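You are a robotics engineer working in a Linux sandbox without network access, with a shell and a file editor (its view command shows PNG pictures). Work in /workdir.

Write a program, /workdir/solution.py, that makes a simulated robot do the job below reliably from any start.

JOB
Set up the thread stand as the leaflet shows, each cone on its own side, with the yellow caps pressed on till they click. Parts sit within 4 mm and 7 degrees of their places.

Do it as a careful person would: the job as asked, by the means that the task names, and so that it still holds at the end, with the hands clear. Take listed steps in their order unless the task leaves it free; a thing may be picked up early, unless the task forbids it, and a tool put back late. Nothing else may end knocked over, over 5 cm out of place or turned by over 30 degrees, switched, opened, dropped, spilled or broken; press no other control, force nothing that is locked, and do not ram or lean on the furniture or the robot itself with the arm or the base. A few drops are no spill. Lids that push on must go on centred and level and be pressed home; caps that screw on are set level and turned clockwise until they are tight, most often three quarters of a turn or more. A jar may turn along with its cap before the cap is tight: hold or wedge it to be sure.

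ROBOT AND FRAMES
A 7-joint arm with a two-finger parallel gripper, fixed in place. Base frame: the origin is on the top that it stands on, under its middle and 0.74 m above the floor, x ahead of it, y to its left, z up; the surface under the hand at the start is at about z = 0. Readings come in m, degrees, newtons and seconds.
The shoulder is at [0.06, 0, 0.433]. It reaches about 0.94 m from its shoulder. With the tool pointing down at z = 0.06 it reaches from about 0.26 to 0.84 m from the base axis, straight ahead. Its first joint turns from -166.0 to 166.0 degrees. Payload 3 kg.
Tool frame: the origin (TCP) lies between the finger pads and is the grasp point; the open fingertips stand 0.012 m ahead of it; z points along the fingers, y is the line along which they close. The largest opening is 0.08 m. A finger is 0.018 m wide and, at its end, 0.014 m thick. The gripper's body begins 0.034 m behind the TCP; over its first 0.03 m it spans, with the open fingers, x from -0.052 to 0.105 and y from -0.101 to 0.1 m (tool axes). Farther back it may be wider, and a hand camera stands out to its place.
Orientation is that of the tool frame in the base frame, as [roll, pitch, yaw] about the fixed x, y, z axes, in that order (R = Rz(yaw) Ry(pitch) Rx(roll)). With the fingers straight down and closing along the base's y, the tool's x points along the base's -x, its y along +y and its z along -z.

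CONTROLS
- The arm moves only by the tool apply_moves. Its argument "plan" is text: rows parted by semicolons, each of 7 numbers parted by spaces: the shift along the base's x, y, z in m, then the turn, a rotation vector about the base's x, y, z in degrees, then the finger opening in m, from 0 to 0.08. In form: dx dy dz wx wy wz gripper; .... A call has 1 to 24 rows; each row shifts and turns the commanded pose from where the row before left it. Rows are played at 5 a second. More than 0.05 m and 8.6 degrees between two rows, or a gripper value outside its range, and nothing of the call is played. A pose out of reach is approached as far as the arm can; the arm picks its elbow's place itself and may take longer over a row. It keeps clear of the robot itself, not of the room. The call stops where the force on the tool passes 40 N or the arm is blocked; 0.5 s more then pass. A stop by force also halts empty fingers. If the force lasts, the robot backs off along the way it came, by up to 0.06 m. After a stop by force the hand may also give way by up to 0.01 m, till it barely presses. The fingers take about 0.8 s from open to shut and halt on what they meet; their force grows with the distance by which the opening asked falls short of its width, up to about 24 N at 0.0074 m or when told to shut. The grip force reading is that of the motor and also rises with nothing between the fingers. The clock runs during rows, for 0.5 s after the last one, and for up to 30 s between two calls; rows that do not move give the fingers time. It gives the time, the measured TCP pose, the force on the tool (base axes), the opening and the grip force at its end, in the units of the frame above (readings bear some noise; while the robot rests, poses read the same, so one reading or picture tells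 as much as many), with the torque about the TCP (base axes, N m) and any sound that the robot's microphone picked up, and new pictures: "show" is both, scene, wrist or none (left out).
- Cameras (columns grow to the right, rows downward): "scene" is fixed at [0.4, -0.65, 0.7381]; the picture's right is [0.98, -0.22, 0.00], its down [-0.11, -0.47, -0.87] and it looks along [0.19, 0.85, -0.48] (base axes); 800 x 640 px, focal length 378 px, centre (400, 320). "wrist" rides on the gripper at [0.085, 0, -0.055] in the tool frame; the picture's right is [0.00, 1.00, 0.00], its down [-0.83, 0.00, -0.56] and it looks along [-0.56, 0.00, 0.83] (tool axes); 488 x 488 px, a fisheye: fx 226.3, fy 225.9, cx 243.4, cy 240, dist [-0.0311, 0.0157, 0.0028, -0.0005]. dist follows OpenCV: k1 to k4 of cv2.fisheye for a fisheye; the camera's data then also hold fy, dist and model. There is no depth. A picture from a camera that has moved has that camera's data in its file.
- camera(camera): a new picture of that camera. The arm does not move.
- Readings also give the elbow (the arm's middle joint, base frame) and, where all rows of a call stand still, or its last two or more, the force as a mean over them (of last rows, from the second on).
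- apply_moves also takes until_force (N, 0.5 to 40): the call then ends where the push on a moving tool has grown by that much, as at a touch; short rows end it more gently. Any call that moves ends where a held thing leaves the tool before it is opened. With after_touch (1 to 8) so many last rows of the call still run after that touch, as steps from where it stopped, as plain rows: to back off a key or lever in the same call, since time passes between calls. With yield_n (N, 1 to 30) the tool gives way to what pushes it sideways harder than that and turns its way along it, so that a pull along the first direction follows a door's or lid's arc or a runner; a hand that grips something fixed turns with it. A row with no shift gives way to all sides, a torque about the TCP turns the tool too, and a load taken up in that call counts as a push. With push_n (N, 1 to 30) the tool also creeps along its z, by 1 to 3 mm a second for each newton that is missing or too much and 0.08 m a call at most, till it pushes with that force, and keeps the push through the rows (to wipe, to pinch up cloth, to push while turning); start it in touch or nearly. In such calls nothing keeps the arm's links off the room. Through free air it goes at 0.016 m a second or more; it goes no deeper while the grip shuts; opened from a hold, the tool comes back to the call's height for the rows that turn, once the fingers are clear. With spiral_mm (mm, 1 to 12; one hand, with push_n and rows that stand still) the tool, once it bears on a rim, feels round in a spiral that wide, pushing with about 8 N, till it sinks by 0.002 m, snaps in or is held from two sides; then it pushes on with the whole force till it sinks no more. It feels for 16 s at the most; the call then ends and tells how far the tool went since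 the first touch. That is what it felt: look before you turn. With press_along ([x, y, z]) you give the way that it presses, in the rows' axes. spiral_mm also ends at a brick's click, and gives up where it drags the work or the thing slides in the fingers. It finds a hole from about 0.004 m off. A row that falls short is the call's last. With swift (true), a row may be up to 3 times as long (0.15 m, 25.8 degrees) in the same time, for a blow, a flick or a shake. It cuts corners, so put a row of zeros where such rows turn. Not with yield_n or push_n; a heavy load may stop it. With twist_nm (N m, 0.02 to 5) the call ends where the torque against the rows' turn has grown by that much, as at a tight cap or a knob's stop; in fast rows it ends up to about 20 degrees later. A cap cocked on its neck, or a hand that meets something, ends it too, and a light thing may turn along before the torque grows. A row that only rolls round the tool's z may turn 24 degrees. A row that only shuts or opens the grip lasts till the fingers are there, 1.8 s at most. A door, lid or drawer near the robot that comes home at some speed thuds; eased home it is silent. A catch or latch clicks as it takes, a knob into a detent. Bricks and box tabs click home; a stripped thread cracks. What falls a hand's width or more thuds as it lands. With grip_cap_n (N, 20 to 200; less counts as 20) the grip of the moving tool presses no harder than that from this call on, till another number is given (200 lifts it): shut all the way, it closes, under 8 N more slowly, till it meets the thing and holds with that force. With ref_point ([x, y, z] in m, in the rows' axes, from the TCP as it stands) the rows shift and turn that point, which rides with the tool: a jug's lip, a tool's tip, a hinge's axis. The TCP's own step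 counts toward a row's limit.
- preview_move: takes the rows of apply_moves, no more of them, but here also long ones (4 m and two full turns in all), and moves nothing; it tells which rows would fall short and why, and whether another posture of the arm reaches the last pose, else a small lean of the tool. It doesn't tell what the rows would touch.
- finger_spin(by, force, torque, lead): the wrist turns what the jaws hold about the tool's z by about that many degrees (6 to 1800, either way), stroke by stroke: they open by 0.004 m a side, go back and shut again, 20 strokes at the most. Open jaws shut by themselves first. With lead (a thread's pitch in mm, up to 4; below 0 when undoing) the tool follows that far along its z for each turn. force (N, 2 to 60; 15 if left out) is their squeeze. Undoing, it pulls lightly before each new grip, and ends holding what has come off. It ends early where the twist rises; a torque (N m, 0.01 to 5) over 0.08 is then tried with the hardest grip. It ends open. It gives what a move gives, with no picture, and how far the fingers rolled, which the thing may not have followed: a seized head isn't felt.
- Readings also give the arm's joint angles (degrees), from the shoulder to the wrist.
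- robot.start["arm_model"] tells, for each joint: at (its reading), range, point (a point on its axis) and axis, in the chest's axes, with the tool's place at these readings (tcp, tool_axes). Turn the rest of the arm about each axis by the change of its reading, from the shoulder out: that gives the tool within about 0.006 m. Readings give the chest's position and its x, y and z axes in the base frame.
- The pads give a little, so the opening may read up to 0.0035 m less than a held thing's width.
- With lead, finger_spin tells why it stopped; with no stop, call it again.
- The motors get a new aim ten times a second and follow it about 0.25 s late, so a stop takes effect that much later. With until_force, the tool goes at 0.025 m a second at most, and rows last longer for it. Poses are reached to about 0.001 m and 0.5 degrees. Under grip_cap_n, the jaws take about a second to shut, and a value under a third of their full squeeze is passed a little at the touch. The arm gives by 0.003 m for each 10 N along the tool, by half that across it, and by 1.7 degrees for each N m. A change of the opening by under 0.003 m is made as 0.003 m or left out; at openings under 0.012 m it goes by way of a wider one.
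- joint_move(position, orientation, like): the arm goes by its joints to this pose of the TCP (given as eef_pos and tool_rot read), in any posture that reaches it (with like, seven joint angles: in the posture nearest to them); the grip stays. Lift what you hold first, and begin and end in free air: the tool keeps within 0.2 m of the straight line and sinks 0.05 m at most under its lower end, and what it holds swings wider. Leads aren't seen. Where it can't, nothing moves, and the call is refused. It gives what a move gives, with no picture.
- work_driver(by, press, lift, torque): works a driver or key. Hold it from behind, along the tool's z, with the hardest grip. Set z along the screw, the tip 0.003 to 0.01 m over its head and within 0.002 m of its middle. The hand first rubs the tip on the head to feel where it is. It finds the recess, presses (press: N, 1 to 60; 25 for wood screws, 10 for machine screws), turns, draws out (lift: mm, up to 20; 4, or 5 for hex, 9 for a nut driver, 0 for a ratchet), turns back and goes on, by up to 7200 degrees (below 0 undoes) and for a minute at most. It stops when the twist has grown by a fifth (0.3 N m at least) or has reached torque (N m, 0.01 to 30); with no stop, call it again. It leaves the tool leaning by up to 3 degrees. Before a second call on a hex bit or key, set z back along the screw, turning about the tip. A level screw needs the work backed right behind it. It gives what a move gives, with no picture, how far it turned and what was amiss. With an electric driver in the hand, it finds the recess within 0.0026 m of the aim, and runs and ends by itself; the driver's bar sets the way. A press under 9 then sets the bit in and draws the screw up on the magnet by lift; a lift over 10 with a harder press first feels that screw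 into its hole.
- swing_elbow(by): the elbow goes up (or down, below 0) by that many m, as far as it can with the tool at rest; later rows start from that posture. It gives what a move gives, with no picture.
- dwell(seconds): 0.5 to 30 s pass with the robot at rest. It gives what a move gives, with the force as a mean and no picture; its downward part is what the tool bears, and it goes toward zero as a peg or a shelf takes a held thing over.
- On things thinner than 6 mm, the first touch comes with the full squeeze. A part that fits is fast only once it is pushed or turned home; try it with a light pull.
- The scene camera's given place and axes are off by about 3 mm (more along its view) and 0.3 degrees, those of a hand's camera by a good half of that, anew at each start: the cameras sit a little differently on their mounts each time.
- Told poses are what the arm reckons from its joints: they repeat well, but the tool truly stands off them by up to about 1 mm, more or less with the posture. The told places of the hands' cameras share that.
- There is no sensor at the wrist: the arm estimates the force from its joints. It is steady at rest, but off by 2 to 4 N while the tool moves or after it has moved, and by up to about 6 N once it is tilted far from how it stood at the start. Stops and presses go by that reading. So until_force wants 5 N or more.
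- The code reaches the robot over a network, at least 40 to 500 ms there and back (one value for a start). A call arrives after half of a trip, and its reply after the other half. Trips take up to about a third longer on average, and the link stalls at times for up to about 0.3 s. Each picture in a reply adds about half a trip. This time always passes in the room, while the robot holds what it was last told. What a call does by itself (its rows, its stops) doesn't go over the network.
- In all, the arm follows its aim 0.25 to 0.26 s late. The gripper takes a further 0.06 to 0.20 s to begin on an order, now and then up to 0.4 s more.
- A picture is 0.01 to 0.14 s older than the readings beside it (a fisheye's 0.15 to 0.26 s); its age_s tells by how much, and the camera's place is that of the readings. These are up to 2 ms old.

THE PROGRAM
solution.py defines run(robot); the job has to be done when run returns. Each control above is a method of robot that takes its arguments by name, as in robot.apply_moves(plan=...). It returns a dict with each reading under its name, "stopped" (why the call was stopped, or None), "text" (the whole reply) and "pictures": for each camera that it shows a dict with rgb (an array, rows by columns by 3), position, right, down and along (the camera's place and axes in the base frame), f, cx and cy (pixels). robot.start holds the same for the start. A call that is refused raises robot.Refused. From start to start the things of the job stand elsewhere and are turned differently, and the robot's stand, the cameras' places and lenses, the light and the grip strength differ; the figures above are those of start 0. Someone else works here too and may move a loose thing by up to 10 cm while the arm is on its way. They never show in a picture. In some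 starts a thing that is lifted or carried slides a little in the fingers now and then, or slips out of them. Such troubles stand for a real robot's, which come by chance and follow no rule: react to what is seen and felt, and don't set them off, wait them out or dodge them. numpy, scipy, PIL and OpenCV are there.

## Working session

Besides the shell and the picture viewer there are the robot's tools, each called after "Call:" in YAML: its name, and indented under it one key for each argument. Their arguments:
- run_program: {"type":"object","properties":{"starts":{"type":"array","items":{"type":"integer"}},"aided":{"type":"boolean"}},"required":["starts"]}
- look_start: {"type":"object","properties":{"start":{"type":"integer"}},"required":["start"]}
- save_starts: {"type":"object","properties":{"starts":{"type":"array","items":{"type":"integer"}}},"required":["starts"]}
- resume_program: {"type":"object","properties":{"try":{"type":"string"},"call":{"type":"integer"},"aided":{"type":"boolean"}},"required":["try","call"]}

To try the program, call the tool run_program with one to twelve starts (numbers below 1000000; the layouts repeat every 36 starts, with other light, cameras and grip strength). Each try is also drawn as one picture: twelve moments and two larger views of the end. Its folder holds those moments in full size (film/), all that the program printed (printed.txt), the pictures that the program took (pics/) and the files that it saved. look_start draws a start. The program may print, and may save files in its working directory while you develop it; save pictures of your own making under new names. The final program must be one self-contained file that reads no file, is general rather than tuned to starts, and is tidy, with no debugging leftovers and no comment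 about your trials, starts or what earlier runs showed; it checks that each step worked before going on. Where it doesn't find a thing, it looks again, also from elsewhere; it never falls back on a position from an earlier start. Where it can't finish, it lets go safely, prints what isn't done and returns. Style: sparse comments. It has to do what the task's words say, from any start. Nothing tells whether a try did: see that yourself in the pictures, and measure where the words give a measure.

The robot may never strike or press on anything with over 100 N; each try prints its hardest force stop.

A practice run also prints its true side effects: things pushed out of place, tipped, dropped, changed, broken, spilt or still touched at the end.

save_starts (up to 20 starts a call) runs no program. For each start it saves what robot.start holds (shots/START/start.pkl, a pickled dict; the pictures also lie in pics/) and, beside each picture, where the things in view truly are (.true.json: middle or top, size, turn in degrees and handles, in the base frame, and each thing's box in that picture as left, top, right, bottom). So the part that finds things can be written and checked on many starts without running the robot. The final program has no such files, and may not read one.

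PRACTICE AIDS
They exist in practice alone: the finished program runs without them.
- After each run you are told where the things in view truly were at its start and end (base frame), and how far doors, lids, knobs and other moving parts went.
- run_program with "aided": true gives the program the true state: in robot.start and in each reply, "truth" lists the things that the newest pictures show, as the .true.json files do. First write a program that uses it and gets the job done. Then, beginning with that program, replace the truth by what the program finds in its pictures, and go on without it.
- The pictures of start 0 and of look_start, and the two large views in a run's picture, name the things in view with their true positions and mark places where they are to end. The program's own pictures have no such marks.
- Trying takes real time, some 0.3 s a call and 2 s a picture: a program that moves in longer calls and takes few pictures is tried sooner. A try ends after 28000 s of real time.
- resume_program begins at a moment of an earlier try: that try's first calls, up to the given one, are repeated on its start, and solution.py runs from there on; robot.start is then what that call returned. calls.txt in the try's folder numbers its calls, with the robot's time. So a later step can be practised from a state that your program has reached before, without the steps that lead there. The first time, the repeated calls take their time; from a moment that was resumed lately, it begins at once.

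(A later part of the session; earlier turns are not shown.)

```bash
cd /workdir && cat src/e_scene.py src/f_plan.py
```

```text
# ---------------------------------------------------------------- what is where

COUNTS = {"leaflet": 1, "spindle tray": 1, "cone tray": 1, "foot": 1, "red cone": 1, "blue cone": 1,
          "holder": 2, "cap": 2, "guide": 1, "spindle": 2, "mast": 1}
FLOORS = {"spindle tray": 0.004, "cone tray": 0.004, "foot": 0.01}
RODS = {"spindle": ROUND_SLEEVES, "mast": SQUARE_SLEEVE[None]}
CREDIBLE = {"leaflet": 0.3, "spindle tray": 0.35, "cone tray": 0.3, "foot": 0.4, "spindle": 0.18, "mast": 0.22}
RESTING_LEANS = {"red cone": (0, 95, 180), "blue cone": (0, 95, 180), "holder": (0, 90, 137, 180), "cap": (0, 90, 180),
                 "guide": (0, 167, -90), "spindle": (90,), "mast": (90,)}
PROPPED_LEANS = {"red cone": (15, 80, 110), "blue cone": (15, 80, 110), "holder": (15, 35, 160), "cap": (25, 155),
                 "guide": (12, -12, 180), "spindle": (70, 82, 98, 110), "mast": (70, 82, 98, 110)}


def credible(kind):
    return CREDIBLE.get(kind, 0.42)


def all_yaws(kind):
    return np.arange(0, SHAPES[kind].symmetry or 1, 10)


def best_first(found):
    return sorted(found, key=lambda f: -f[0])


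def in_sleeves(kind, tray):
    """Poses of rods that would stand in the tray's sleeves."""
    return [Thing(kind, tray.at(MM * s * [1, 1, 0]) + FLOORS[tray.kind] * UP, tray.R, 0.012) for s in RODS[kind]]


def rods_in_sleeves(kind, tray, views, others):
    """These poses fitted to the views, with their agreements."""
    rods = in_sleeves(kind, tray)
    for rod in rods:
        fit(rod, views, others, spread(1, 1, 0, 1, 1), 2.5, pivot=rod.at(rod.pivot * UP))
    return [(agreement(rod, views, others)[0], rod) for rod in rods]


class Scene:
    """The things that are known, and as ghosts those that weren't seen again where they had been."""

    def __init__(self):
        self.things, self.ghosts, self.held = [], [], None

    def all(self, kind):
        return [t for t in self.things if t.kind == kind]

    def missing(self):
        return [kind for kind, count in COUNTS.items() if len(self.all(kind)) + (kind == self.held) < count]

    def others(self, *these):
        return [t for t in self.things if t not in these]

    def points(self, *without):
        return np.concatenate([STAND] + [t.at(t.shape.points) for t in self.others(*without) + self.ghosts])

    def support(self, p):
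        """The tray or foot under a point, if any, and the height of the floor there."""
        for t in self.things:
            if t.kind in FLOORS and (abs((p - t.p) @ t.R) < t.shape.box[1])[:2].all():
                return t, t.p[2] + FLOORS[t.kind]
        return None, 0.0

    def resting(self, kind, place, R):
        thing = Thing(kind, place - R @ SHAPES[kind].centre, R)
        thing.p[2] = 0 if thing.big else thing.p[2] + self.support(place)[1] - thing.lowest
        return thing

    def can_rest(self, thing, propped):
        """Whether the thing stays out of the floors and touches one, with something under it if it needs a prop."""
        corners = thing.at(thing.shape.corners)
        height = min(p[2] - self.support(p)[1] for p in corners[np.argsort(corners[:, 2])[::4]])
        if not propped:
            return abs(height) < 0.005
        points, own = self.points(), thing.at(thing.shape.points)
        points = points[(points[:, 2] > 0.006) & (norm(points - thing.middle) < thing.shape.radius + 0.01)]
        return height > -0.005 and norm(points[:, None] - own).min(initial=1) < 0.011

    def free_spots(self, *without):
        """The roomiest places on the trays and on the table between them and the robot."""
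        floors = [t for t in self.things if t.kind in FLOORS]
        hull = cv2.convexHull(np.vstack([SHOULDER] + [t.at(t.shape.corners) for t in floors])[:, :2].astype(np.float32))
        points, rated = self.points(*without), []
        for x, y in grid(span(0, 0.8, 0.04), span(-0.8, 0.8, 0.04)):
            if cv2.pointPolygonTest(hull, (x, y), True) > 0.04:
                base, floor = self.support(np.array([x, y, 0]))
                room = norm(points[points[:, 2] > floor + 0.001, :2] - [x, y]).min()
                if room > 0.05 and (base is None or base.kind != "foot"):
                    rated.append((min(room, 0.1) + 0.02 * bool(base) - abs(np.hypot(x, y) - 0.53) / 5, [x, y, floor]))
        return np.array([spot for _, spot in best_first(rated)[:10]]).reshape(-1, 3)

    def add(self, thing):
        if not thing.big and thing.base is None:
            thing.base = self.support(thing.middle)[0]
        self.things.append(thing)
        self.ghosts = [t for t in self.ghosts if t.kind in self.missing()]

    def lose(self, thing):
        self.things.remove(thing)
        self.ghosts.append(thing)

    def move(self, thing, pose, riders=False):
        """Give the thing a new pose; what is fitted to it goes along, and with riders all that rests on it."""
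        for rider in self.things:
            if rider.base is thing and (riders or rider.fitted):
                moved = rider.within(thing.p, thing.R).out_of(pose.p, pose.R)
                rider.p, rider.R = moved.p, moved.R
        thing.p, thing.R = pose.p, pose.R

    def refined(self, thing, views, reach=4.0):
        """The thing's pose fitted to the views within the freedom that it has, and its agreement."""
        trial, others = thing.copy(), self.others(thing)
        turns = 3 if thing.shape.symmetry or thing.lean > 8 else 0
        if thing.pivot is None:
            fit(trial, views, others, spread(4, 4, rz=turns), reach, pivot=trial.middle)
        else:
            fit(trial, views, others, spread(0.8, 0.8, 0.3, 1.5, 1.5, turns), reach, pivot=trial.at(thing.pivot * UP))
        return agreement(trial, views, others)[0], trial

    def in_view(self, thing, views, share):
        near = [v for v in views if norm(thing.middle - v.origin) < 0.55 + thing.shape.radius]
        return agreement(thing, near, self.things)[1] > share

    def shows(self, thing, view):
        """Whether the view shows the thing well, and where it is known to be."""
        if not self.in_view(thing, [view], 0.4):
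            return False
        score, pose = self.refined(thing, [view])
        return score > credible(thing.kind) and norm(pose.middle - thing.middle) < 0.008

    def follow(self, thing, views, share=0.3, margin=0.0):
        """Update a thing's pose from the views; tells whether it is there, or None if they can't show that."""
        if not self.in_view(thing, views, share):
            return None
        score, pose = self.refined(thing, views)
        dev.found("follow", pose, score, "" if score > credible(thing.kind) + margin else "DOUBT")  # dev
        if score < credible(thing.kind) + margin:
            return False
        if thing.kind == "foot" or not thing.big or self.in_view(thing, views, 0.7):
            self.move(thing, pose)
        return True

    def loose_near(self, point, radius):
        return [t for kind in COUNTS for t in self.all(kind)
                if not t.fitted and norm((t.middle - point)[:2]) < radius + t.shape.radius]

    def relocate(self, thing, views):
        """Update a tray, the foot or the leaflet, searching around if it has been moved."""
        if self.follow(thing, views, 0.4, 0.08) is False:
            others = [t for t in self.others(thing) if t.base is not thing]
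            score, pose = settle(thing, views, others, 0.114, 0.006, np.arange(-45, 46, 7.5), keep=3)[0]
            dev.found("  search", pose, score)  # dev
            if score > max(self.refined(thing, views)[0] + 0.1, credible(thing.kind) + 0.05):
                self.move(thing, pose, riders=True)

    def recheck(self, views, point):
        """Update the loose things round a point; those that aren't plainly in their places count as missing again."""
        for thing in self.loose_near(point, 0.17):
            if thing.big:
                self.relocate(thing, views)
            elif self.follow(thing, views, 0.45, 0.08 if thing.kind == "guide" else 0.15) is False:
                self.lose(thing)

    def upright(self, kind, place, views):
        thing = self.resting(kind, place, np.eye(3))
        radius = 0.006 if kind in RODS else max(0.015, thing.shape.radius * 0.55)
        score, pose = settle(thing, views, self.things, radius, radius / 6, all_yaws(kind), keep=3)[0]
        if kind == "spindle tray" and score > credible(kind):
            pose = max((pose, Thing(kind, pose.p, rot(2, 180) @ pose.R)),
                       key=lambda tray: sum(f[0] for rod in RODS for f in rods_in_sleeves(rod, tray, views, self.things)))
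        return score, pose

    def fallen(self, kind, place, direction, views):
        """The way of lying about near a place that explains the most edges, and its agreement."""
        found = [(-np.inf, 0.0, self.resting(kind, place, np.eye(3)))]
        for lean in RESTING_LEANS[kind] + PROPPED_LEANS[kind]:
            thing = self.resting(kind, place, rot(0, lean))
            radius = max(0.018, thing.shape.radius * 0.55)
            if kind in RODS:
                step, yaws = 0.003, direction + 90 + grid((0, 180), span(-9, 9, 3)).sum(1)
            else:
                step, yaws = radius / 6, np.arange(0, thing.shape.symmetry or (360 if lean % 180 else 1), 15)
            for _, flat in settle(thing, views, self.things, radius, step, yaws, keep=2):
                free = flat.copy()
                fit(free, views, self.things, spread(5, 5, 5, 7, 7, 5), 4, pivot=free.middle, rounds=3)
                for pose, propped in ((flat, lean in PROPPED_LEANS[kind]), (free, True)):
                    if self.can_rest(pose, propped) and not self.overlaps(pose):
                        score, _, edges = agreement(pose, views, self.things)
                        score -= 0.05 * propped
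                        found.append(((score - 0.8 * credible(kind)) * edges, score, pose))
        return best_first(found)[0][1:]

    def candidates(self, kind, views, near, radius):
        """Poses for a thing of the kind with their agreements: upright ones, or any within the radius of a place."""
        ghosts = [self.refined(t, views) for t in self.ghosts if t.kind == kind and self.in_view(t, views, 0.3)]
        found = [(score + 0.04, pose) for score, pose in ghosts]
        any_pose = near is not None and kind in RESTING_LEANS
        if kind in RODS:
            found += [f for tray in self.all("spindle tray") for f in rods_in_sleeves(kind, tray, views, self.things)]
            if not any_pose:
                return found
            standing = settle(self.resting(kind, near, np.eye(3)), views, self.things, 0.111, 0.003, all_yaws(kind)[::3])
            place = standing[0][1].middle
            if all(norm((place - rod.middle)[:2]) > 0.015 for _, rod in found):
                found.append(self.upright(kind, place, views))
        size, tried = SHAPES[kind].radius, []
        for view in views:
            patches = [(place, direction) for place, direction in blobs(kind, view, self.things)
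                       if not any_pose or norm(place - near) < radius and amid_table(place, size + 0.015, views, self.things)]
            for place, direction in patches[:4]:
                if all(norm(place - other) > max(0.008, size / 5) for other in tried):
                    tried.append(place)
                    found.append(self.fallen(kind, place, direction, views) if any_pose else self.upright(kind, place, views))
        return found

    def overlaps(self, thing):
        if thing.big:
            return any(t.big and norm((t.middle - thing.middle)[:2]) < 0.15 for t in self.things)
        return any(t.contains(thing.at(thing.shape.core)).mean() > 0.12 for t in self.things)

    def discover(self, views, near=None, radius=np.inf):
        """Look for the missing things in the views; returns those that were found."""
        new = []
        for kind in self.missing():
            for score, thing in best_first(self.candidates(kind, views, near, radius)):
                needed = 0.33 if kind in RODS and thing.pivot is None else credible(kind)
                take = score > needed and kind in self.missing() and not self.overlaps(thing)
                dev.found("discover", thing, score, take)  # dev
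                if take:
                    self.add(thing)
                    new.append(thing)
        return new


def rod_slide(rod, view):
    """How far up its axis a held rod is off, by the dark line at the foot of its tip."""
    across = view.tool_R[:, 1]
    facing = np.cross(across, rod.R[:, 2])
    facing *= np.sign(facing @ (view.origin - rod.p))
    angles = np.radians(span(-55, 55, 5))[:, None]
    ring = 0.004 * (np.sin(angles) * across + (np.cos(angles) if rod.kind == "spindle" else 1) * facing)
    slides = np.arange(-0.024, 0.014, 0.00025)
    line = rod.at((rod.shape.solids[0].corners[:, 2].max() + slides[:, None]) * UP)
    light = np.log(sample(view.rgb, view.project(line[:, None] + ring)).mean(-1) + 20)
    below, above = light[:-10] - light[4:-6], light[10:] - light[4:-6]
    dips = np.percentile(below + np.minimum(above, 0.3 * below), 35, axis=1) - abs(slides[4:-6])
    dev.log("   rod slide", round(slides[4 + dips.argmax()] * 1000, 1), round(dips.max(), 2))  # dev
    return slides[4 + dips.argmax()] if dips.max() > 0.1 else 0.0


def pose_in_hand(load, view, others, expected):
    """The held part's pose in the tool frame, after any slide or swing between the pads, and its agreement."""
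    p, R = view.tool_p, view.tool_R
    is_rod = load.kind in RODS
    view.carried = []

    def fitted(pose):
        axes = np.column_stack([np.cross(R[:, 1], pose.R[:, 2]), R[:, 1], pose.R[:, 2]])
        along, swing = (0.3, 0.2) if is_rod else (1.5, 1.0 if load.kind == "guide" else 0.4)
        fit(pose, [view], others, spread(0.15, 0.7, along, 0.3, swing, 0.7 * bool(load.shape.symmetry)), 3, axes, p)
        return agreement(pose, [view], others)[0], pose

    held = load.out_of(p, R)
    if is_rod:
        held.p += rod_slide(held, view) * held.R[:, 2]
    score, best = fitted(held)
    dev.found("held", best, score)  # dev
    if not is_rod:
        slides, trials = np.arange(-0.02, 0.0121, 0.0005), []
        for pitch in span(-24, 24, 3) if load.kind == "guide" or score < expected - 0.2 else (0,):
            trial = load.out_of(p, R @ rot(1, pitch))
            scores = sweep(trial, [view], others, slides[:, None] * UP, 0.001, UP) - 3 * abs(slides) - abs(pitch) / 200
            trial.p += slides[scores.argmax()] * UP
            trials.append((scores.max(), trial))
        other, slid = best_first([fitted(trial) for _, trial in best_first(trials)[:3]])[0]
        if other > score + 0.07:
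            dev.found("  slid", slid, other)  # dev
            score, best = other, slid
    view.carried = [best]
    return best.within(p, R), score


# ---------------------------------------------------------------- planning

class Hold:
    """A way to grip a part, in mm in its own frame: the point between the pads, the width there,
    the hand's yaws and range of tilts that suit it, and the height that the fingertips must stay above.
    A makeshift hold only serves to move the part to a better place."""

    def __init__(self, point, width, cost=0, yaws=range(0, 360, 15), tilts=(0, 180), above=-np.inf, makeshift=False):
        self.point, self.width, self.above = MM * np.array(point), MM * width, MM * above
        self.cost, self.yaws, self.tilts, self.makeshift = cost, np.array(yaws), tilts, makeshift


def makeshifts(heights, width, **options):
    return [Hold((0, 0, z), width, 3, makeshift=True, **options) for z in heights]


class Fitting:
    """How a part is fitted, in mm: its seat's height over the table, how far above the seat it meets the socket
    or rod that takes it, and from how far above that the camera sees both."""

    def __init__(self, seat, depth, hover, *holds):
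        self.seat, self.depth, self.hover, self.holds = MM * seat, MM * depth, MM * hover, holds


SQUARE = (0, 90, 180, 270)
CONE_FITTING = Fitting(38, 97, 65, Hold((0, 0, 66), 42), Hold((0, 0, 16), 50, 4), *makeshifts((2,), 52))
FITTINGS = {
    "spindle": Fitting(10, 18, 35, Hold((0, 0, 100), 12), Hold((0, 0, 72), 12, 1.5), *makeshifts((4, 25, 50, 111), 12)),
    "holder": Fitting(28, 107, 65, Hold((0, 0, 20), 24, above=12), Hold((0, 0, 5), 56, 3)),
    "red cone": CONE_FITTING,
    "blue cone": CONE_FITTING,
    "cap": Fitting(123, 12, 35, Hold((0, 0, 10), 26), *makeshifts((-6, 23), 26)),
    "mast": Fitting(10, 26, 35, Hold((0, 0, 146), 12, 0, SQUARE), Hold((0, 0, 105), 12, 1.5, SQUARE),
                    *makeshifts((4, 25, 50, 78, 125), 12, yaws=SQUARE), *makeshifts((168,), 8, yaws=SQUARE)),
    "guide": Fitting(165, 18, 35, Hold((0, -2, 10), 24, 0, (0, 180), (0, 0)), Hold((0, 0, 10), 20, 1, SQUARE, above=7.5),
                     Hold((0, -3, 6), 26, 0, (0, 180), (120, 180), makeshift=True)),
}
SITES = {"left": ROUND_SOCKETS[0], "right": ROUND_SOCKETS[1], "back": SQUARE_SOCKET}
APPROACH = 0.11
DRAG = 0.045
FINGERTIPS = np.array([0, 0, 0.012])
SPARE_OPENINGS = ((0.024, 0), (0.011, 3), (0.006, 6))

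Grasp = namedtuple("Grasp", "cost posture part hold tilt opening number", defaults=[None] * 6)
Placing = namedtuple("Placing", "cost posture pose", defaults=[None] * 2)
Press = namedtuple("Press", "cost posture p stroke", defaults=[None] * 3)


def seat_on(foot, kind, site):
    seat = Thing(kind, MM * SITES[site] * [1, 1, 0] + FITTINGS[kind].seat * UP, np.eye(3)).out_of(foot.p, foot.R)
    seat.base, seat.pivot = foot, 0.022 - FITTINGS[kind].seat
    return seat


def grasp_poses(scene, part, hold, tilt, opening):
    """Tool poses that grip the part with that tilt against its axis, and how far the floor lifts them off it."""
    tips = box_corners(hand_boxes(opening)[6::2] * [0.9, 1, 1]).T
    local = tool_axes(hold.yaws, tilt)
    along = np.maximum(hold.above - hold.point[2] - (local[:, 2] @ tips).min(1), 0)
    p, R = part.at(hold.point + along[:, None] * UP), part.R @ local
    floor = scene.support(part.at(hold.point))[1]
    rise = np.maximum(floor + 0.0015 - p[:, 2] - (R[:, 2] @ tips).min(1), 0)
    return p + rise[:, None] * UP, R, rise


def centred(load, hold):
    """A part's pose in the tool frame once the pads have squared and centred it."""
    axis = load.R[:, 2]
    R = turn(np.cross(axis, unit(axis * [1, 0, 1]))) @ load.R
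    if load.shape.symmetry:
        R = R @ rot(2, wrap(heading(R[1]), 90))
    return Thing(load.kind, load.at(hold.point) * [1, 0, 1] - R @ hold.point, R)


def shortfall(load):
    """How far above its seat a part has to be let go, as the rod through it would meet the palm."""
    if load.kind in RODS:
        return 0.0
    lengths = span(0, FITTINGS[load.kind].depth, 0.001)
    tips, margin = load.at(lengths[:, None] * UP)[:, None], [0.007, 0.007, 0.004]
    hits = ((tips > HAND_BOXES[:, 0] - margin) & (tips < HAND_BOXES[:, 1] + margin)).all(2).any(1)
    return lengths[-1] - lengths[hits].min(initial=lengths[-1])


def plan_fit(load, width, seat, points, near):
    """The cheapest way to bring a part that is held like this down to its seat."""
    fitting, short = FITTINGS[load.kind], shortfall(load)
    turns = seat.R @ rot(2, np.arange(0, 360, load.shape.symmetry or 15))
    R = turns @ load.R.T
    p = seat.p + short * UP - R @ load.p
    boxes = hand_boxes(min(width + 0.018, 0.08))
    strokes = np.tile((fitting.depth - short + fitting.hover) * UP, (len(p), 1))
    cost, postures = rate_strokes(p, R, strokes, hand_clearance(p, R, boxes, points) + 0.003, boxes, points, near)
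    return Placing(cost.min(), postures[cost.argmin()], Thing(load.kind, seat.p, turns[cost.argmin()]))


def plan_rest(load, width, spots, points, near):
    """The cheapest way to set a held part down on one of the spots, as upright as the hand allows."""
    if not len(spots):
        return Placing(np.inf)
    boxes = hand_boxes(min(width + 0.018, 0.08))
    options = grid(np.arange(len(spots)), np.arange(0, 360, 30))
    places, raised = spots[options[:, 0]], points[points[:, 2] > 0.005]
    upright = np.degrees(np.arctan2(load.R[0, 2], -load.R[2, 2]))
    for lean in sorted(range(-144, 145, 8), key=abs):
        R = tool_axes(options[:, 1], upright + lean)
        lowest = min((load.at(load.shape.corners) @ R[0, 2]).min(), (box_corners(boxes[6:]) @ R[0, 2]).min() - 0.001)
        if abs(wrap(upright + lean)) > 92 or (box_corners(boxes[:6]) @ R[0, 2]).min() < lowest + 0.006:
            continue
        p = places - (R @ load.middle) * [1, 1, 0] - lowest * UP
        gap = np.minimum(hand_clearance(p, R, boxes[:6], points), hand_clearance(p, R, boxes[6:], raised, -np.inf))
        cost, postures = rate_strokes(p, R, np.tile(0.07 * UP, (len(p), 1)), gap - 0.004, boxes, points, near)
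        cost += options[:, 0] / 5
        if np.isfinite(cost.min()):
            best = cost.argmin()
            return Placing(cost[best] + abs(lean) / 6, postures[best], load.out_of(p[best], R[best]))
    return Placing(np.inf)


def plan_pick(scene, part, for_fitting, sequel, near, failed):
    """The cheapest grasp of a part, unlike the tool orientations that have failed; sequel rates what follows it."""
    points = scene.points(part, part.base if part.base and part.base.kind in RODS else None)
    own = part.at(part.shape.points)
    options = [(hold.cost + extra + (abs(tilt) + abs(part.lean - abs(tilt))) / 40, hold, tilt, min(hold.width + spare, 0.08))
               for hold in FITTINGS[part.kind].holds for tilt in span(-180, 180, 15) for spare, extra in SPARE_OPENINGS
               if hold.tilts[0] <= abs(tilt) <= hold.tilts[1] and not (for_fitting and (hold.makeshift or abs(tilt) > 90))]
    best, rated = Grasp(np.inf), 0
    for least, hold, tilt, opening in sorted(options, key=lambda option: option[0]):
        if best.cost < least + 1 or rated > (200 if for_fitting else 16):
            break
        p, R, rise = grasp_poses(scene, part, hold, tilt, opening)
        numbers = np.nonzero((rise < 0.011) & (R[:, 2, 2] < -0.42))[0]
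        if not len(numbers):
            continue
        p, R, boxes = p[numbers], R[numbers], hand_boxes(opening)
        raised = points[points[:, 2] > scene.support(part.at(hold.point))[1] + 0.001]
        jaws = np.concatenate([boxes[6:], [boxes[6] * [1, 0, 1] + [[0, -opening / 2, 0], [0, opening / 2, 0]]]])
        gap = np.minimum(hand_clearance(p, R, boxes[:6], points), hand_clearance(p, R, jaws, raised, -np.inf) + 0.001)
        gap = np.minimum(gap, hand_clearance(p, R, boxes[:6], own) + 0.012)
        gap[hand_clearance(p, R, boxes, own, -np.inf) < 0.0005] = 0
        cost, postures = rate_strokes(p, R, APPROACH * way_out(R), gap, boxes, points, near)
        cost += least + (np.degrees(np.arccos(-R[:, 2, 2].clip(-1, 1))) - abs(part.lean - abs(tilt))) / 40
        cost += sum(3 * (norm(turn_between(other, R)) < 0.4) for other in failed)
        for i in np.argsort(cost)[:2 if part.kind == "guide" else 1]:
            if cost[i] < best.cost:
                rated += 1
                total = cost[i] + sequel(part, part.within(p[i], R[i]), hold.width) / 2
                if total < best.cost:
                    best = Grasp(total, postures[i], part, hold, tilt, opening, numbers[i])
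    return best


def plan_press(spots, stroke, points, near):
    """The cheapest way to set the shut fingertips on one of the spots and move them by the stroke."""
    options = grid(np.arange(len(spots)), np.arange(0, 360, 15), (-40, -20, 0, 20, 40))
    R, boxes = tool_axes(options[:, 1], options[:, 2]), hand_boxes(0)
    p = spots[options[:, 0]] - R @ FINGERTIPS + 0.009 * np.sin(np.radians(abs(options[:, 2:]))) * UP
    gap = np.minimum(*(hand_clearance(p + part * stroke, R, boxes[:6], points) for part in (0, 1)))
    gap = np.minimum(gap, hand_clearance(p, R, boxes[6:], points) + 0.003)
    cost, postures = rate_strokes(p, R, np.tile(0.06 * UP, (len(p), 1)), gap, boxes, points, near)
    cost += abs(options[:, 2]) / 10 + options[:, 0]
    return Press(cost.min(), postures[cost.argmin()], p[cost.argmin()], stroke)


def plan_drag(scene, part, near):
    """A way to press on top of a part and draw it towards the open."""
    points, own = scene.points(part), part.at(part.shape.points)
    walls = points[(points[:, 2] > part.lowest + 0.003) & (norm(points - part.middle) < 0.3), :2]

    def room(shift):
        return norm(walls - (own + shift)[:, None, :2]).min(1, initial=0.08)

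    def gain(shift):
        return room(shift).mean() + room(shift).min() - max(abs(norm((part.middle + shift)[:2]) - 0.55), 0.15) / 2

    tops = part.at(np.outer((0.5, 0.2, 0.8), part.shape.height * UP)) + UP
    tops[:, 2] -= [part.trace(top, -UP[None])[0][0] for top in tops]
    strokes = [s for s in rot(2, np.arange(0, 360, 20)) @ (DRAG * EX)
               if min(room(k * s).min() for k in (0.25, 0.5, 0.75)) > min(room(0).min(), 0.006) - 0.001]
    for stroke in sorted(strokes, key=gain, reverse=True)[:4]:
        press = plan_press(tops[np.isfinite(tops[:, 2])], stroke, points, near)
        if np.isfinite(press.cost):
            return press
    return Press(np.inf)
```

```bash
cd /workdir && cat src/g_job.py
```

```text
# ---------------------------------------------------------------- the job

LEAFLET_STEPS = [("spindle", "left"), ("spindle", "right"), ("holder", "left"), ("holder", "right"),
                 ("red cone", "left"), ("blue cone", "right"), ("cap", "left"), ("cap", "right"),
                 ("mast", "back"), ("guide", "back")]
SWEEPS = (((-60, -20, 20, 60), 0.5), ((-80, -40, 0, 40, 80), 0.42), ((-70, -35, 0, 35, 70), 0.6))
SLIDE_ON = ("holder", "red cone", "blue cone")
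TOUCH = 8
# Offsets at which a part is tried on a rim, along and across the camera's line of sight.
PECKS = sorted(0.0026 * grid(range(-5, 6), range(-2, 3)) @ [[1, 0], [0.5, 0.866]], key=lambda v: norm(v * [1, 1.5]))[:19]


class Job:
    def __init__(self, robot):
        self.arm, self.scene = Arm(robot), Scene()
        self.mount = Mount(robot.start["pictures"]["wrist"], self.arm.p, self.arm.R)
        self.stacks = {site: [] for site in SITES}
        self.balance = self.load = self.hold = None
        self.match, self.misses, self.failed_grasps = 0.0, 0, []

    @property
    def foot(self):
        return self.scene.all("foot")[0]

    def is_done(self, kind, site):
        return any(part.kind == kind for part in self.stacks[site])

    def carry(self, load):
        self.load, self.scene.held = load, load and load.kind

    # ------------------------------------------------------------ looking

    def look(self):
        picture = self.arm.picture()
        view = View(picture, self.arm.p, self.arm.R, self.arm.width, self.mount, self.balance)
        view.carried = [self.load.out_of(self.arm.p, self.arm.R)] if self.load else []
        self.balance = view.balance
        dev.view(self, view, picture)  # dev
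        return view

    def travel(self, goal):
        for _ in range(4):
            path = route(self.arm.q, goal, self.arm.width, self.load, self.scene.points())
            dev.log("travel" if path else "NO ROUTE", path and len(path), np.round(self.arm.q), np.round(goal))  # dev
            dev.sabotage(self, path)  # dev
            if path and all(self.arm.swing(q) for q in path):
                return
            self.make_room()
        raise Trouble("there is no free way for the arm")

    def make_room(self):
        """Move the hand straight towards the open space over the table."""
        arm, out = self.arm, (self.arm.p - SHOULDER) * [1, 1, 0]
        pull = unit(out) * np.clip(0.48 - norm(out), -0.1, 0.1)
        rise = np.clip(0.4 - arm.p[2], 0, 0.1) * UP
        for shift in (rise + pull, rise + pull / 3, rise / 3 + pull, rise / 3):
            p = arm.p + span(0, 1, 0.1)[:, None] * shift
            gaps = carrying_clearance(p, np.tile(arm.R, (len(p), 1, 1)), arm.width, self.load, self.scene.points())
            if gaps.min() > min(gaps[0] - 0.002, 0.015):
                arm.shift(shift, until_force=15)
                return

    def look_at(self, point, distance, side=None):
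        """Pictures of a point from a free place, towards that heading from it if one is given: one, or none."""
        sides = np.arange(0, 360, 30) if side is None else side + span(-30, 30, 15)
        options = grid(sides, (0, 50, -50, 180), (-15, 0, 20, 40), (1, 1.25, 1.6))
        back = rot(2, options[:, 0]) @ rot(1, 22) @ UP
        R = tool_axes(options[:, 0] + 180 + options[:, 1], options[:, 2])
        askew = norm(back + R @ rot(1, -20) @ UP)
        cost = 8 * askew ** 2 + abs(options[:, 2]) / 25 + 3 * (options[:, 3] - 1)
        cost += 0 if side is None else abs(options[:, 0] - side) / 30
        p, R, cost = (v[askew < 0.45] for v in (point - R @ CAMERA + back * distance * options[:, 3:], R, cost))
        points = self.scene.points()
        q, strain = best_postures(p, R, points, self.arm.q)
        cost += np.where(carrying_clearance(p, R, 0.08, self.load, points) > 0.04, strain, np.inf)
        if np.isinf(cost.min()):
            return []
        self.travel(q[cost.argmin()])
        return [self.look()]

    def circle(self, point, distance):
        """Pictures of a point from three sides."""
        first = heading(self.arm.R[:, 0])
        way = 120 if self.arm.q[6] < -45 else -120
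        return [view for side in (first, first - way, first + way) for view in self.look_at(point, distance, side)]

    def overview(self, bearings, radius):
        """Pictures of the table from high above."""
        views = []
        for bearing in sorted(bearings, reverse=bool(self.arm.q[0] > 0)):
            p = SHOULDER * [1, 1, 0] + rot(2, bearing) @ [radius, 0, 0.48]
            self.travel(best_postures(p[None], tool_axes(bearing, 0)[None], STAND, self.arm.q)[0][0])
            views.append(self.look())
        return views

    def survey(self):
        """Find all things; returns the views that it took."""
        self.arm.slide(np.r_[self.arm.p[:2], max(self.arm.p[2], 0.45)])
        views = []
        for bearings, radius in SWEEPS:
            views += self.overview(bearings, radius)
            self.scene.discover(views[-len(bearings):])
            if "leaflet" in self.scene.missing():
                continue
            for tray in self.scene.all("cone tray") + self.scene.all("spindle tray"):
                close = self.look_at(tray.p + 0.03 * UP, 0.3)
                self.scene.recheck(close, tray.p)
                self.scene.discover(close)
                views += close
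            if not self.scene.missing():
                break
        if {"leaflet", "foot"} & set(self.scene.missing()):
            raise Trouble("can't find the " + ", ".join(self.scene.missing()))
        return views

    def calibrate(self, views):
        """Find how the camera sits on its mount, with more pictures of the foot from all round."""
        bearing = heading(self.foot.p - SHOULDER)
        for side, distance in ((0, 0.2), (-90, 0.16), (180, 0.24), (90, 0.2)):
            close = self.look_at(self.foot.p, distance, bearing + side)
            self.scene.relocate(self.foot, close)
            views += close
        sightings = []
        for thing in self.scene.things:
            if thing.kind not in ("leaflet", "spindle", "mast", "guide"):
                seen = [v for v in views if self.scene.shows(thing, v)]
                sightings += [(thing, seen)] if len(seen) > 1 else []
        if sightings:
            calibrate(self.mount, sightings, self.scene.things)
        for rod in self.scene.things:
            if rod.pivot is not None and rod.base is not None:
                upright = min(in_sleeves(rod.kind, rod.base), key=lambda other: norm(other.p - rod.p))
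                self.scene.move(rod, upright)
        for thing, seen in sightings:  # dev
            dev.found("calibrated", thing, agreement(thing, seen, self.scene.things)[0], len(seen))  # dev
        dev.log("mount", np.round(self.mount.error * np.r_[[1000] * 3, [57.3] * 3], 2))  # dev

    def verify(self, found):
        """Look closely at things that have just been found, as they may lie otherwise or be something else."""
        for thing in found:
            place = thing.middle
            views = self.circle(place, 0.18)
            if views and thing in self.scene.things:
                self.scene.lose(thing)
                self.scene.recheck(views, place)
                self.scene.discover(views, place, 0.15)

    def search(self, kind, site):
        """Bring the scene up to date round the hand, and search the table if a part of that kind is missing."""
        place = self.arm.p * [1, 1, 0]
        views = self.circle(place, 0.32)
        self.scene.recheck(views, place)
        if kind in self.scene.missing() and norm(place - seat_on(self.foot, kind, site).p * [1, 1, 0]) < 0.12:
            if self.on_site(kind, site, views) and self.secure(kind, site, False):
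                return
        before = [t.middle for t in self.scene.ghosts]
        found = self.scene.discover(views, place, 0.3)
        self.verify([t for t in found if not t.big and all(norm(t.middle - p) > 0.004 for p in before)])
        for bearings, radius in SWEEPS[1:]:
            if kind in self.scene.missing():
                self.verify([t for t in self.scene.discover(self.overview(bearings, radius), place) if not t.big])

    def watch_load(self):
        """Look again, and find how the part lies in the fingers."""
        view = self.look()
        if self.arm.width < self.hold.width / 2:
            raise Trouble(f"the {self.load.kind} slipped out")
        self.load, self.match = pose_in_hand(self.load, view, self.scene.things, self.match)
        dev.log("load", np.round(self.load.p * 1000, 1), np.round(self.load.R[:, 2], 3), self.arm.width)  # dev
        return view

    def watch_stand(self, view):
        planned = self.foot.copy()
        seen = [self.scene.follow(t, [view]) for t in [self.foot] + [t for t in self.scene.things if t.fitted]]
        if seen[0] is False and seen.count(True) < 2 or seen.count(False) > seen.count(True) + 1 or has_moved(planned, self.foot):
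            raise Trouble("the foot isn't where it was")

    # ------------------------------------------------------------ taking a part

    def fitting_plan(self, load, width, site, *without):
        points = self.scene.points(*without, *self.stacks[site][:1])
        return plan_fit(load, width, seat_on(self.foot, load.kind, site), points, self.arm.q)

    def choose(self, kind, site):
        """A grasp from which the part can be fitted, or else set down elsewhere. Parts by the foot go first."""
        loose = [t for t in self.scene.all(kind) if not t.fitted]
        if not loose:
            raise Trouble(f"no {kind} is in sight")

        def fit_cost(part, load, width):
            return self.fitting_plan(load, width, site, part).cost

        def rest_cost(part, load, width):
            return plan_rest(load, width, self.scene.free_spots(part), self.scene.points(part), self.arm.q).cost

        in_the_way = [t for t in loose if norm((t.middle - self.foot.p)[:2]) < 0.13]
        for parts in filter(None, (in_the_way, loose)):
            for sequel in (fit_cost, rest_cost):
                grasps = [plan_pick(self.scene, t, sequel is fit_cost, sequel, self.arm.q, self.failed_grasps) for t in parts]
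                grasp = min(grasps, key=lambda g: g.cost)
                if np.isfinite(grasp.cost):
                    return grasp
        self.drag(loose[0])
        raise Trouble(f"the {kind} had to be drawn out")

    def touch(self, press):
        """Come down on a spot with the shut fingertips."""
        self.arm.grip(0)
        self.travel(press.posture)
        self.arm.slide(press.p + 0.012 * UP, until_force=TOUCH)
        self.arm.slide(press.p - 0.006 * UP, step=0.001, until_force=TOUCH)

    def drag(self, part):
        press = plan_drag(self.scene, part, self.arm.q)
        if np.isinf(press.cost):
            raise Trouble(f"the {part.kind} can't be reached where it is")
        dev.log("drag", part.kind, round(press.cost, 1), np.round(press.p, 3), np.round(press.stroke, 3))  # dev
        self.touch(press)
        dev.log("touched", np.round((self.arm.p - press.p) * 1000, 1), self.arm.force)  # dev
        self.arm.slide(self.arm.p - 0.002 * UP)
        self.arm.shift(press.stroke, step=0.004, until_force=25)
        dev.log("dragged", np.round((self.arm.p - press.p) * 1000, 1), self.arm.force)  # dev
        self.arm.shift(0.06 * UP)

    def pick(self, grasp, wary):
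        """Go to a part, check that all is as planned, grip it and lift it. If wary, its neighbours are checked too."""
        arm, scene, part, hold = self.arm, self.scene, grasp.part, grasp.hold
        dev.log("pick", part.kind, "cost", round(grasp.cost, 2), "tilt", grasp.tilt, "hold", hold.point * 1000, grasp.opening, "lean", round(part.lean))  # dev
        planned, views = part.copy(), []
        arm.grip(0.08)
        self.travel(grasp.posture)
        for distance in (0.045, 0):
            views.append(self.look())
            if scene.follow(part, views[-1:], 0.2) is False or has_moved(planned, part):
                raise Trouble(f"the {part.kind} isn't where it was")
            for other in scene.loose_near(part.middle, 0.15) if distance else []:
                if other is not part and scene.follow(other, views, 0.55) is False and wary:
                    raise Trouble(f"the {other.kind} isn't where it was")
            scene.move(part, scene.refined(part, views, 2.5)[1])
            dev.found("aim", part, 0)  # dev
            p, R, _ = (v[grasp.number] for v in grasp_poses(scene, part, hold, grasp.tilt, grasp.opening))
            arm.opening = grasp.opening
            goal = p + distance * way_out(R)
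            if not arm.slide(goal, R, until_force=TOUCH) and norm(arm.p - goal) > 0.003:
                self.failed_grasps.append(R)
                raise Trouble(f"the hand met something on its way to the {part.kind}")
        score, pose = scene.refined(part, [self.look()], 3)
        dev.found("between", pose, score)  # dev
        load = (pose if score > credible(part.kind) else part).within(arm.p, arm.R)
        arm.grip(0)
        dev.log("gripped", arm.width, "in tool", np.round(load.p * 1000, 1))  # dev
        if not -0.005 < arm.width - hold.width < 0.0015:
            self.failed_grasps.append(R)
            raise Trouble(f"the fingers didn't close on the {part.kind} alone")
        scene.things.remove(part)
        self.carry(centred(load, hold))
        self.hold, self.match, self.misses = hold, score, 0
        threaded = part.base.top[2] - part.p[2] if part.base and part.base.kind in RODS else 0
        if not arm.shift((threaded + 0.05) * UP, step=0.01):
            raise Trouble(f"the {part.kind} didn't come along")

    # ------------------------------------------------------------ placing a part

    def bring(self, point, R, step=0.03):
        """Move the held part to a pose, as far as it goes without touching."""
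        tool = R @ self.load.R.T
        arrived = self.arm.slide(point - tool @ self.load.p, tool, step, until_force=TOUCH)
        if self.arm.slipped:
            raise Trouble(f"the {self.load.kind} slipped out")
        return arrived

    def let_go(self):
        self.arm.relax()
        self.arm.grip(self.arm.width + 0.018)
        self.carry(None)
        self.arm.shift(0.03 * way_out(self.arm.R), step=0.015, until_force=15)
        self.arm.shift(0.06 * UP)
        self.arm.grip(0.08)

    def set_down(self):
        """Put the held part on a free spot."""
        placing = plan_rest(self.load, self.hold.width, self.scene.free_spots(), self.scene.points(), self.arm.q)
        if np.isinf(placing.cost):
            raise Trouble(f"there is no room to put the {self.load.kind} down")
        dev.log("set down", round(placing.cost, 1), np.round(placing.pose.p, 3), round(placing.pose.lean))  # dev
        self.travel(placing.posture)
        self.bring(placing.pose.p + 0.015 * UP, placing.pose.R)
        self.bring(placing.pose.p - 0.003 * UP, placing.pose.R, 0.002)
        self.let_go()

    def mouth(self, kind, site):
        """Where the part's underside meets the socket or the rod's tip. A cone shows best where its spindle is."""
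        stack = self.stacks[site]
        if not stack:
            return seat_on(self.foot, kind, site).at(FITTINGS[kind].depth * UP)
        guide = stack[-1] if kind == "cap" else stack[0]
        return guide.at((stack[0].top - guide.p)[2] * UP)

    def put(self, site):
        """Fit the held part and let it go; tells whether it was felt or heard to go home."""
        kind = self.load.kind
        self.watch_load()
        placing = self.fitting_plan(self.load, self.hold.width, site)
        dev.log("put", kind, site, "cost", round(placing.cost, 2))  # dev
        if np.isinf(placing.cost) or self.hold.makeshift or self.misses >= 2:
            self.set_down()
            raise Trouble(f"the {kind} needs another grip")
        turned = self.foot.R.T @ placing.pose.R
        self.travel(placing.posture)
        self.watch_stand(self.watch_load())
        self.bring(self.mouth(kind, site) + 0.012 * UP, self.foot.R @ turned)
        view = self.watch_load()
        for thing in self.stacks[site] or [self.foot]:
            self.scene.follow(thing, [view])
        try:
            home = self.insert(site, self.foot.R @ turned)
        except Trouble:
            self.misses += 1
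            raise
        self.let_go()
        return home

    def insert(self, site, R):
        """Lower the part into its place, trying nearby spots where it meets a rim."""
        arm, kind = self.arm, self.load.kind
        depth, short = FITTINGS[kind].depth, shortfall(self.load)
        seat, mouth = seat_on(self.foot, kind, site).p, self.mouth(kind, site)
        across = (R @ self.load.R.T)[:, 1]
        pecks = np.array(PECKS) @ [np.cross(across, UP), across]

        def height():
            return self.load.out_of(arm.p, arm.R).p[2] - seat[2]

        def lower(to, offset, step=0.03):
            self.bring(seat + offset + (mouth - seat) * [1, 1, 0] * np.clip(to / depth, 0, 1) + to * UP, R, step)

        def rise(by):
            arm.shift(by * UP)

        def give_up(why):
            rise(depth + 0.03 - height())
            raise Trouble(f"the {kind} {why}")

        rim = depth
        for offset in list(pecks) + [pecks[0]]:
            lower(rim + 0.004, offset)
            lower(rim - 0.008, offset, 0.002)
            dev.log("peck", np.round(offset * 1000, 1), round(height() * 1000, 1), "of", round(depth * 1000), arm.force)  # dev
            if height() < rim - 0.0045:
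                break
            rim = max(depth, height()) if height() < depth + 0.02 else rim
            rise(rim + 0.004 - height() if height() < rim + 0.002 else 0.003)
        else:
            give_up("won't go on")
        if kind == "cap":
            return self.push_till_click()
        for nudge_by in pecks[:7] * 0.4:
            lower(short or -0.004, offset + nudge_by, 0.005)
            dev.log("down", round(height() * 1000, 1), "short", round(short * 1000), arm.force)  # dev
            if height() < short + 0.004 or kind in RODS:
                return height() < short + 0.004
            rise(0.003)
            lower(height(), offset)
        if height() > short + 0.02:
            give_up("is stuck")
        return False

    def push_till_click(self):
        clicks = self.arm.clicks
        for force in (26, 33):
            if self.arm.clicks == clicks:
                self.arm.shift(-0.016 * UP, step=0.001, until_force=force)
                dev.log("pressed", np.round(self.arm.p[2] * 1000, 1), self.arm.force, self.arm.clicks)  # dev
                self.arm.relax()
        return self.arm.clicks > clicks

    # ------------------------------------------------------------ checking a part

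    def on_site(self, kind, site, views):
        """The part as the views show it on its site, at whatever height, or None."""
        part, others = seat_on(self.foot, kind, site), self.scene.things
        if kind not in RODS:
            part.p[:2] += (self.mouth(kind, site) - part.p)[:2] * (part.p[2] / (part.p[2] + FITTINGS[kind].depth))
            heights = span(0, FITTINGS[kind].depth, 0.001)
            part.p += heights[(sweep(part, views, others, heights[:, None] * UP, 0.001) - heights).argmax()] * UP
        fit(part, views, others, spread(1, 1, 2, 1.5, 1.5, 3 * bool(part.shape.symmetry)), pivot=part.middle)
        score = agreement(part, views, others)[0]
        dev.found("on site", part, score, round((part.p[2] - FITTINGS[kind].seat) * 1000, 1))  # dev
        return part if score > credible(kind) else None

    def press_home(self, part, site):
        """Push a part down with the shut fingertips; tells whether it is home."""
        arm, seat = self.arm, seat_on(self.foot, part.kind, site)
        press = plan_press(part.top[None], seat.top - part.top, self.scene.points(*self.stacks[site]), arm.q)
        if np.isinf(press.cost):
            raise Trouble(f"the {part.kind} can't be reached to press it")
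        self.scene.ghosts.append(part)
        self.touch(press)
        self.scene.ghosts.remove(part)
        if part.kind == "cap":
            home = self.push_till_click()
        else:
            arm.slide(press.p + (press.stroke[2] - 0.005) * UP, step=0.001, until_force=12)
            home = arm.p[2] < press.p[2] + press.stroke[2] + 0.0035
        dev.log("press home", home, round((arm.p[2] - press.p[2] - press.stroke[2]) * 1000, 1))  # dev
        arm.shift(0.07 * UP)
        arm.grip(0.08)
        return home

    def secure(self, kind, site, home):
        """Check that the part is on its site, and press it home unless it is known to be; tells whether it is fitted."""
        seat = seat_on(self.foot, kind, site)
        part = self.on_site(kind, site, [self.look()])
        if part is None or not home or part.p[2] > seat.p[2] + 0.004:
            views = self.circle(seat.middle, 0.2)
            self.scene.follow(self.foot, views)
            part = self.on_site(kind, site, views)
        if part is None:
            return False
        if kind in SLIDE_ON and part.p[2] > seat.p[2] + 0.005:
            part.base, part.pivot = self.stacks[site][0], None
            self.scene.add(part)
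            return False
        if kind not in SLIDE_ON and not home:
            home = self.press_home(part, site)
            part = self.on_site(kind, site, [self.look()])
            if part is None or not home and (kind != "cap" or part.p[2] > seat.p[2] + 0.003):
                return False
        seat = seat_on(self.foot, kind, site)
        seat.fitted = True
        self.scene.add(seat)
        self.stacks[site].append(seat)
        return True

    # ------------------------------------------------------------ the whole

    def back_off(self):
        self.arm.shift(np.zeros(3))
        if self.load and self.arm.width > self.hold.width / 2:
            self.arm.shift(0.02 * UP, until_force=15)
        elif self.arm.p[2] < 0.22:
            self.let_go()
        else:
            self.carry(None)
            self.arm.grip(0.08)

    def free_hand(self):
        """Put down whatever is held, if need be right below the hand."""
        self.back_off()
        if self.load:
            try:
                self.set_down()
            except Trouble:
                self.arm.shift(-self.arm.p[2] * UP, until_force=TOUCH)
                self.let_go()

    def step(self, kind, site):
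        self.failed_grasps = []
        for attempt in range(12):
            try:
                if attempt:
                    self.back_off()
                    self.search(kind, site)
                    if self.is_done(kind, site):
                        return True
                if not self.load:
                    self.pick(self.choose(kind, site), attempt == 0)
                if self.secure(kind, site, self.put(site)):
                    return True
                raise Trouble(f"the {kind} isn't in its place")
            except Trouble as trouble:
                print(f"{kind}, {site}: {trouble}")
                dev.log("TROUBLE", trouble, np.round(self.arm.p, 3))  # dev
        self.free_hand()
        return False

    def review(self):
        """Look the stand over; parts that aren't on it any more are to be fitted again."""
        views = self.circle(self.foot.p + 0.08 * UP, 0.26)
        self.scene.relocate(self.foot, views)
        for stack in self.stacks.values():
            while stack and self.scene.follow(stack[-1], views) is False:
                self.scene.things.remove(stack.pop())

    def work(self):
        self.calibrate(self.survey())
        for _ in range(2):
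            blocked = set()
            for kind, site in LEAFLET_STEPS:
                if not (self.is_done(kind, site) or site in blocked or self.step(kind, site)):
                    blocked.add(site)
            self.review()
            if blocked or all(self.is_done(*step) for step in LEAFLET_STEPS):
                break


def has_moved(before, now):
    return norm(now.middle - before.middle) > 0.01 or norm(turn_between(before.R, now.R)) > 0.15


def run(robot):
    dev.begin(robot)  # dev
    job = Job(robot)
    try:
        job.work()
    except Trouble as trouble:
        print(f"Stopped: {trouble}")
        job.free_hand()
    left = [f"{kind} ({site})" for kind, site in LEAFLET_STEPS if not job.is_done(kind, site)]
    print("Not fitted: " + ", ".join(left) if left else "The thread stand is set up.")
    dev.end(job)  # dev
```

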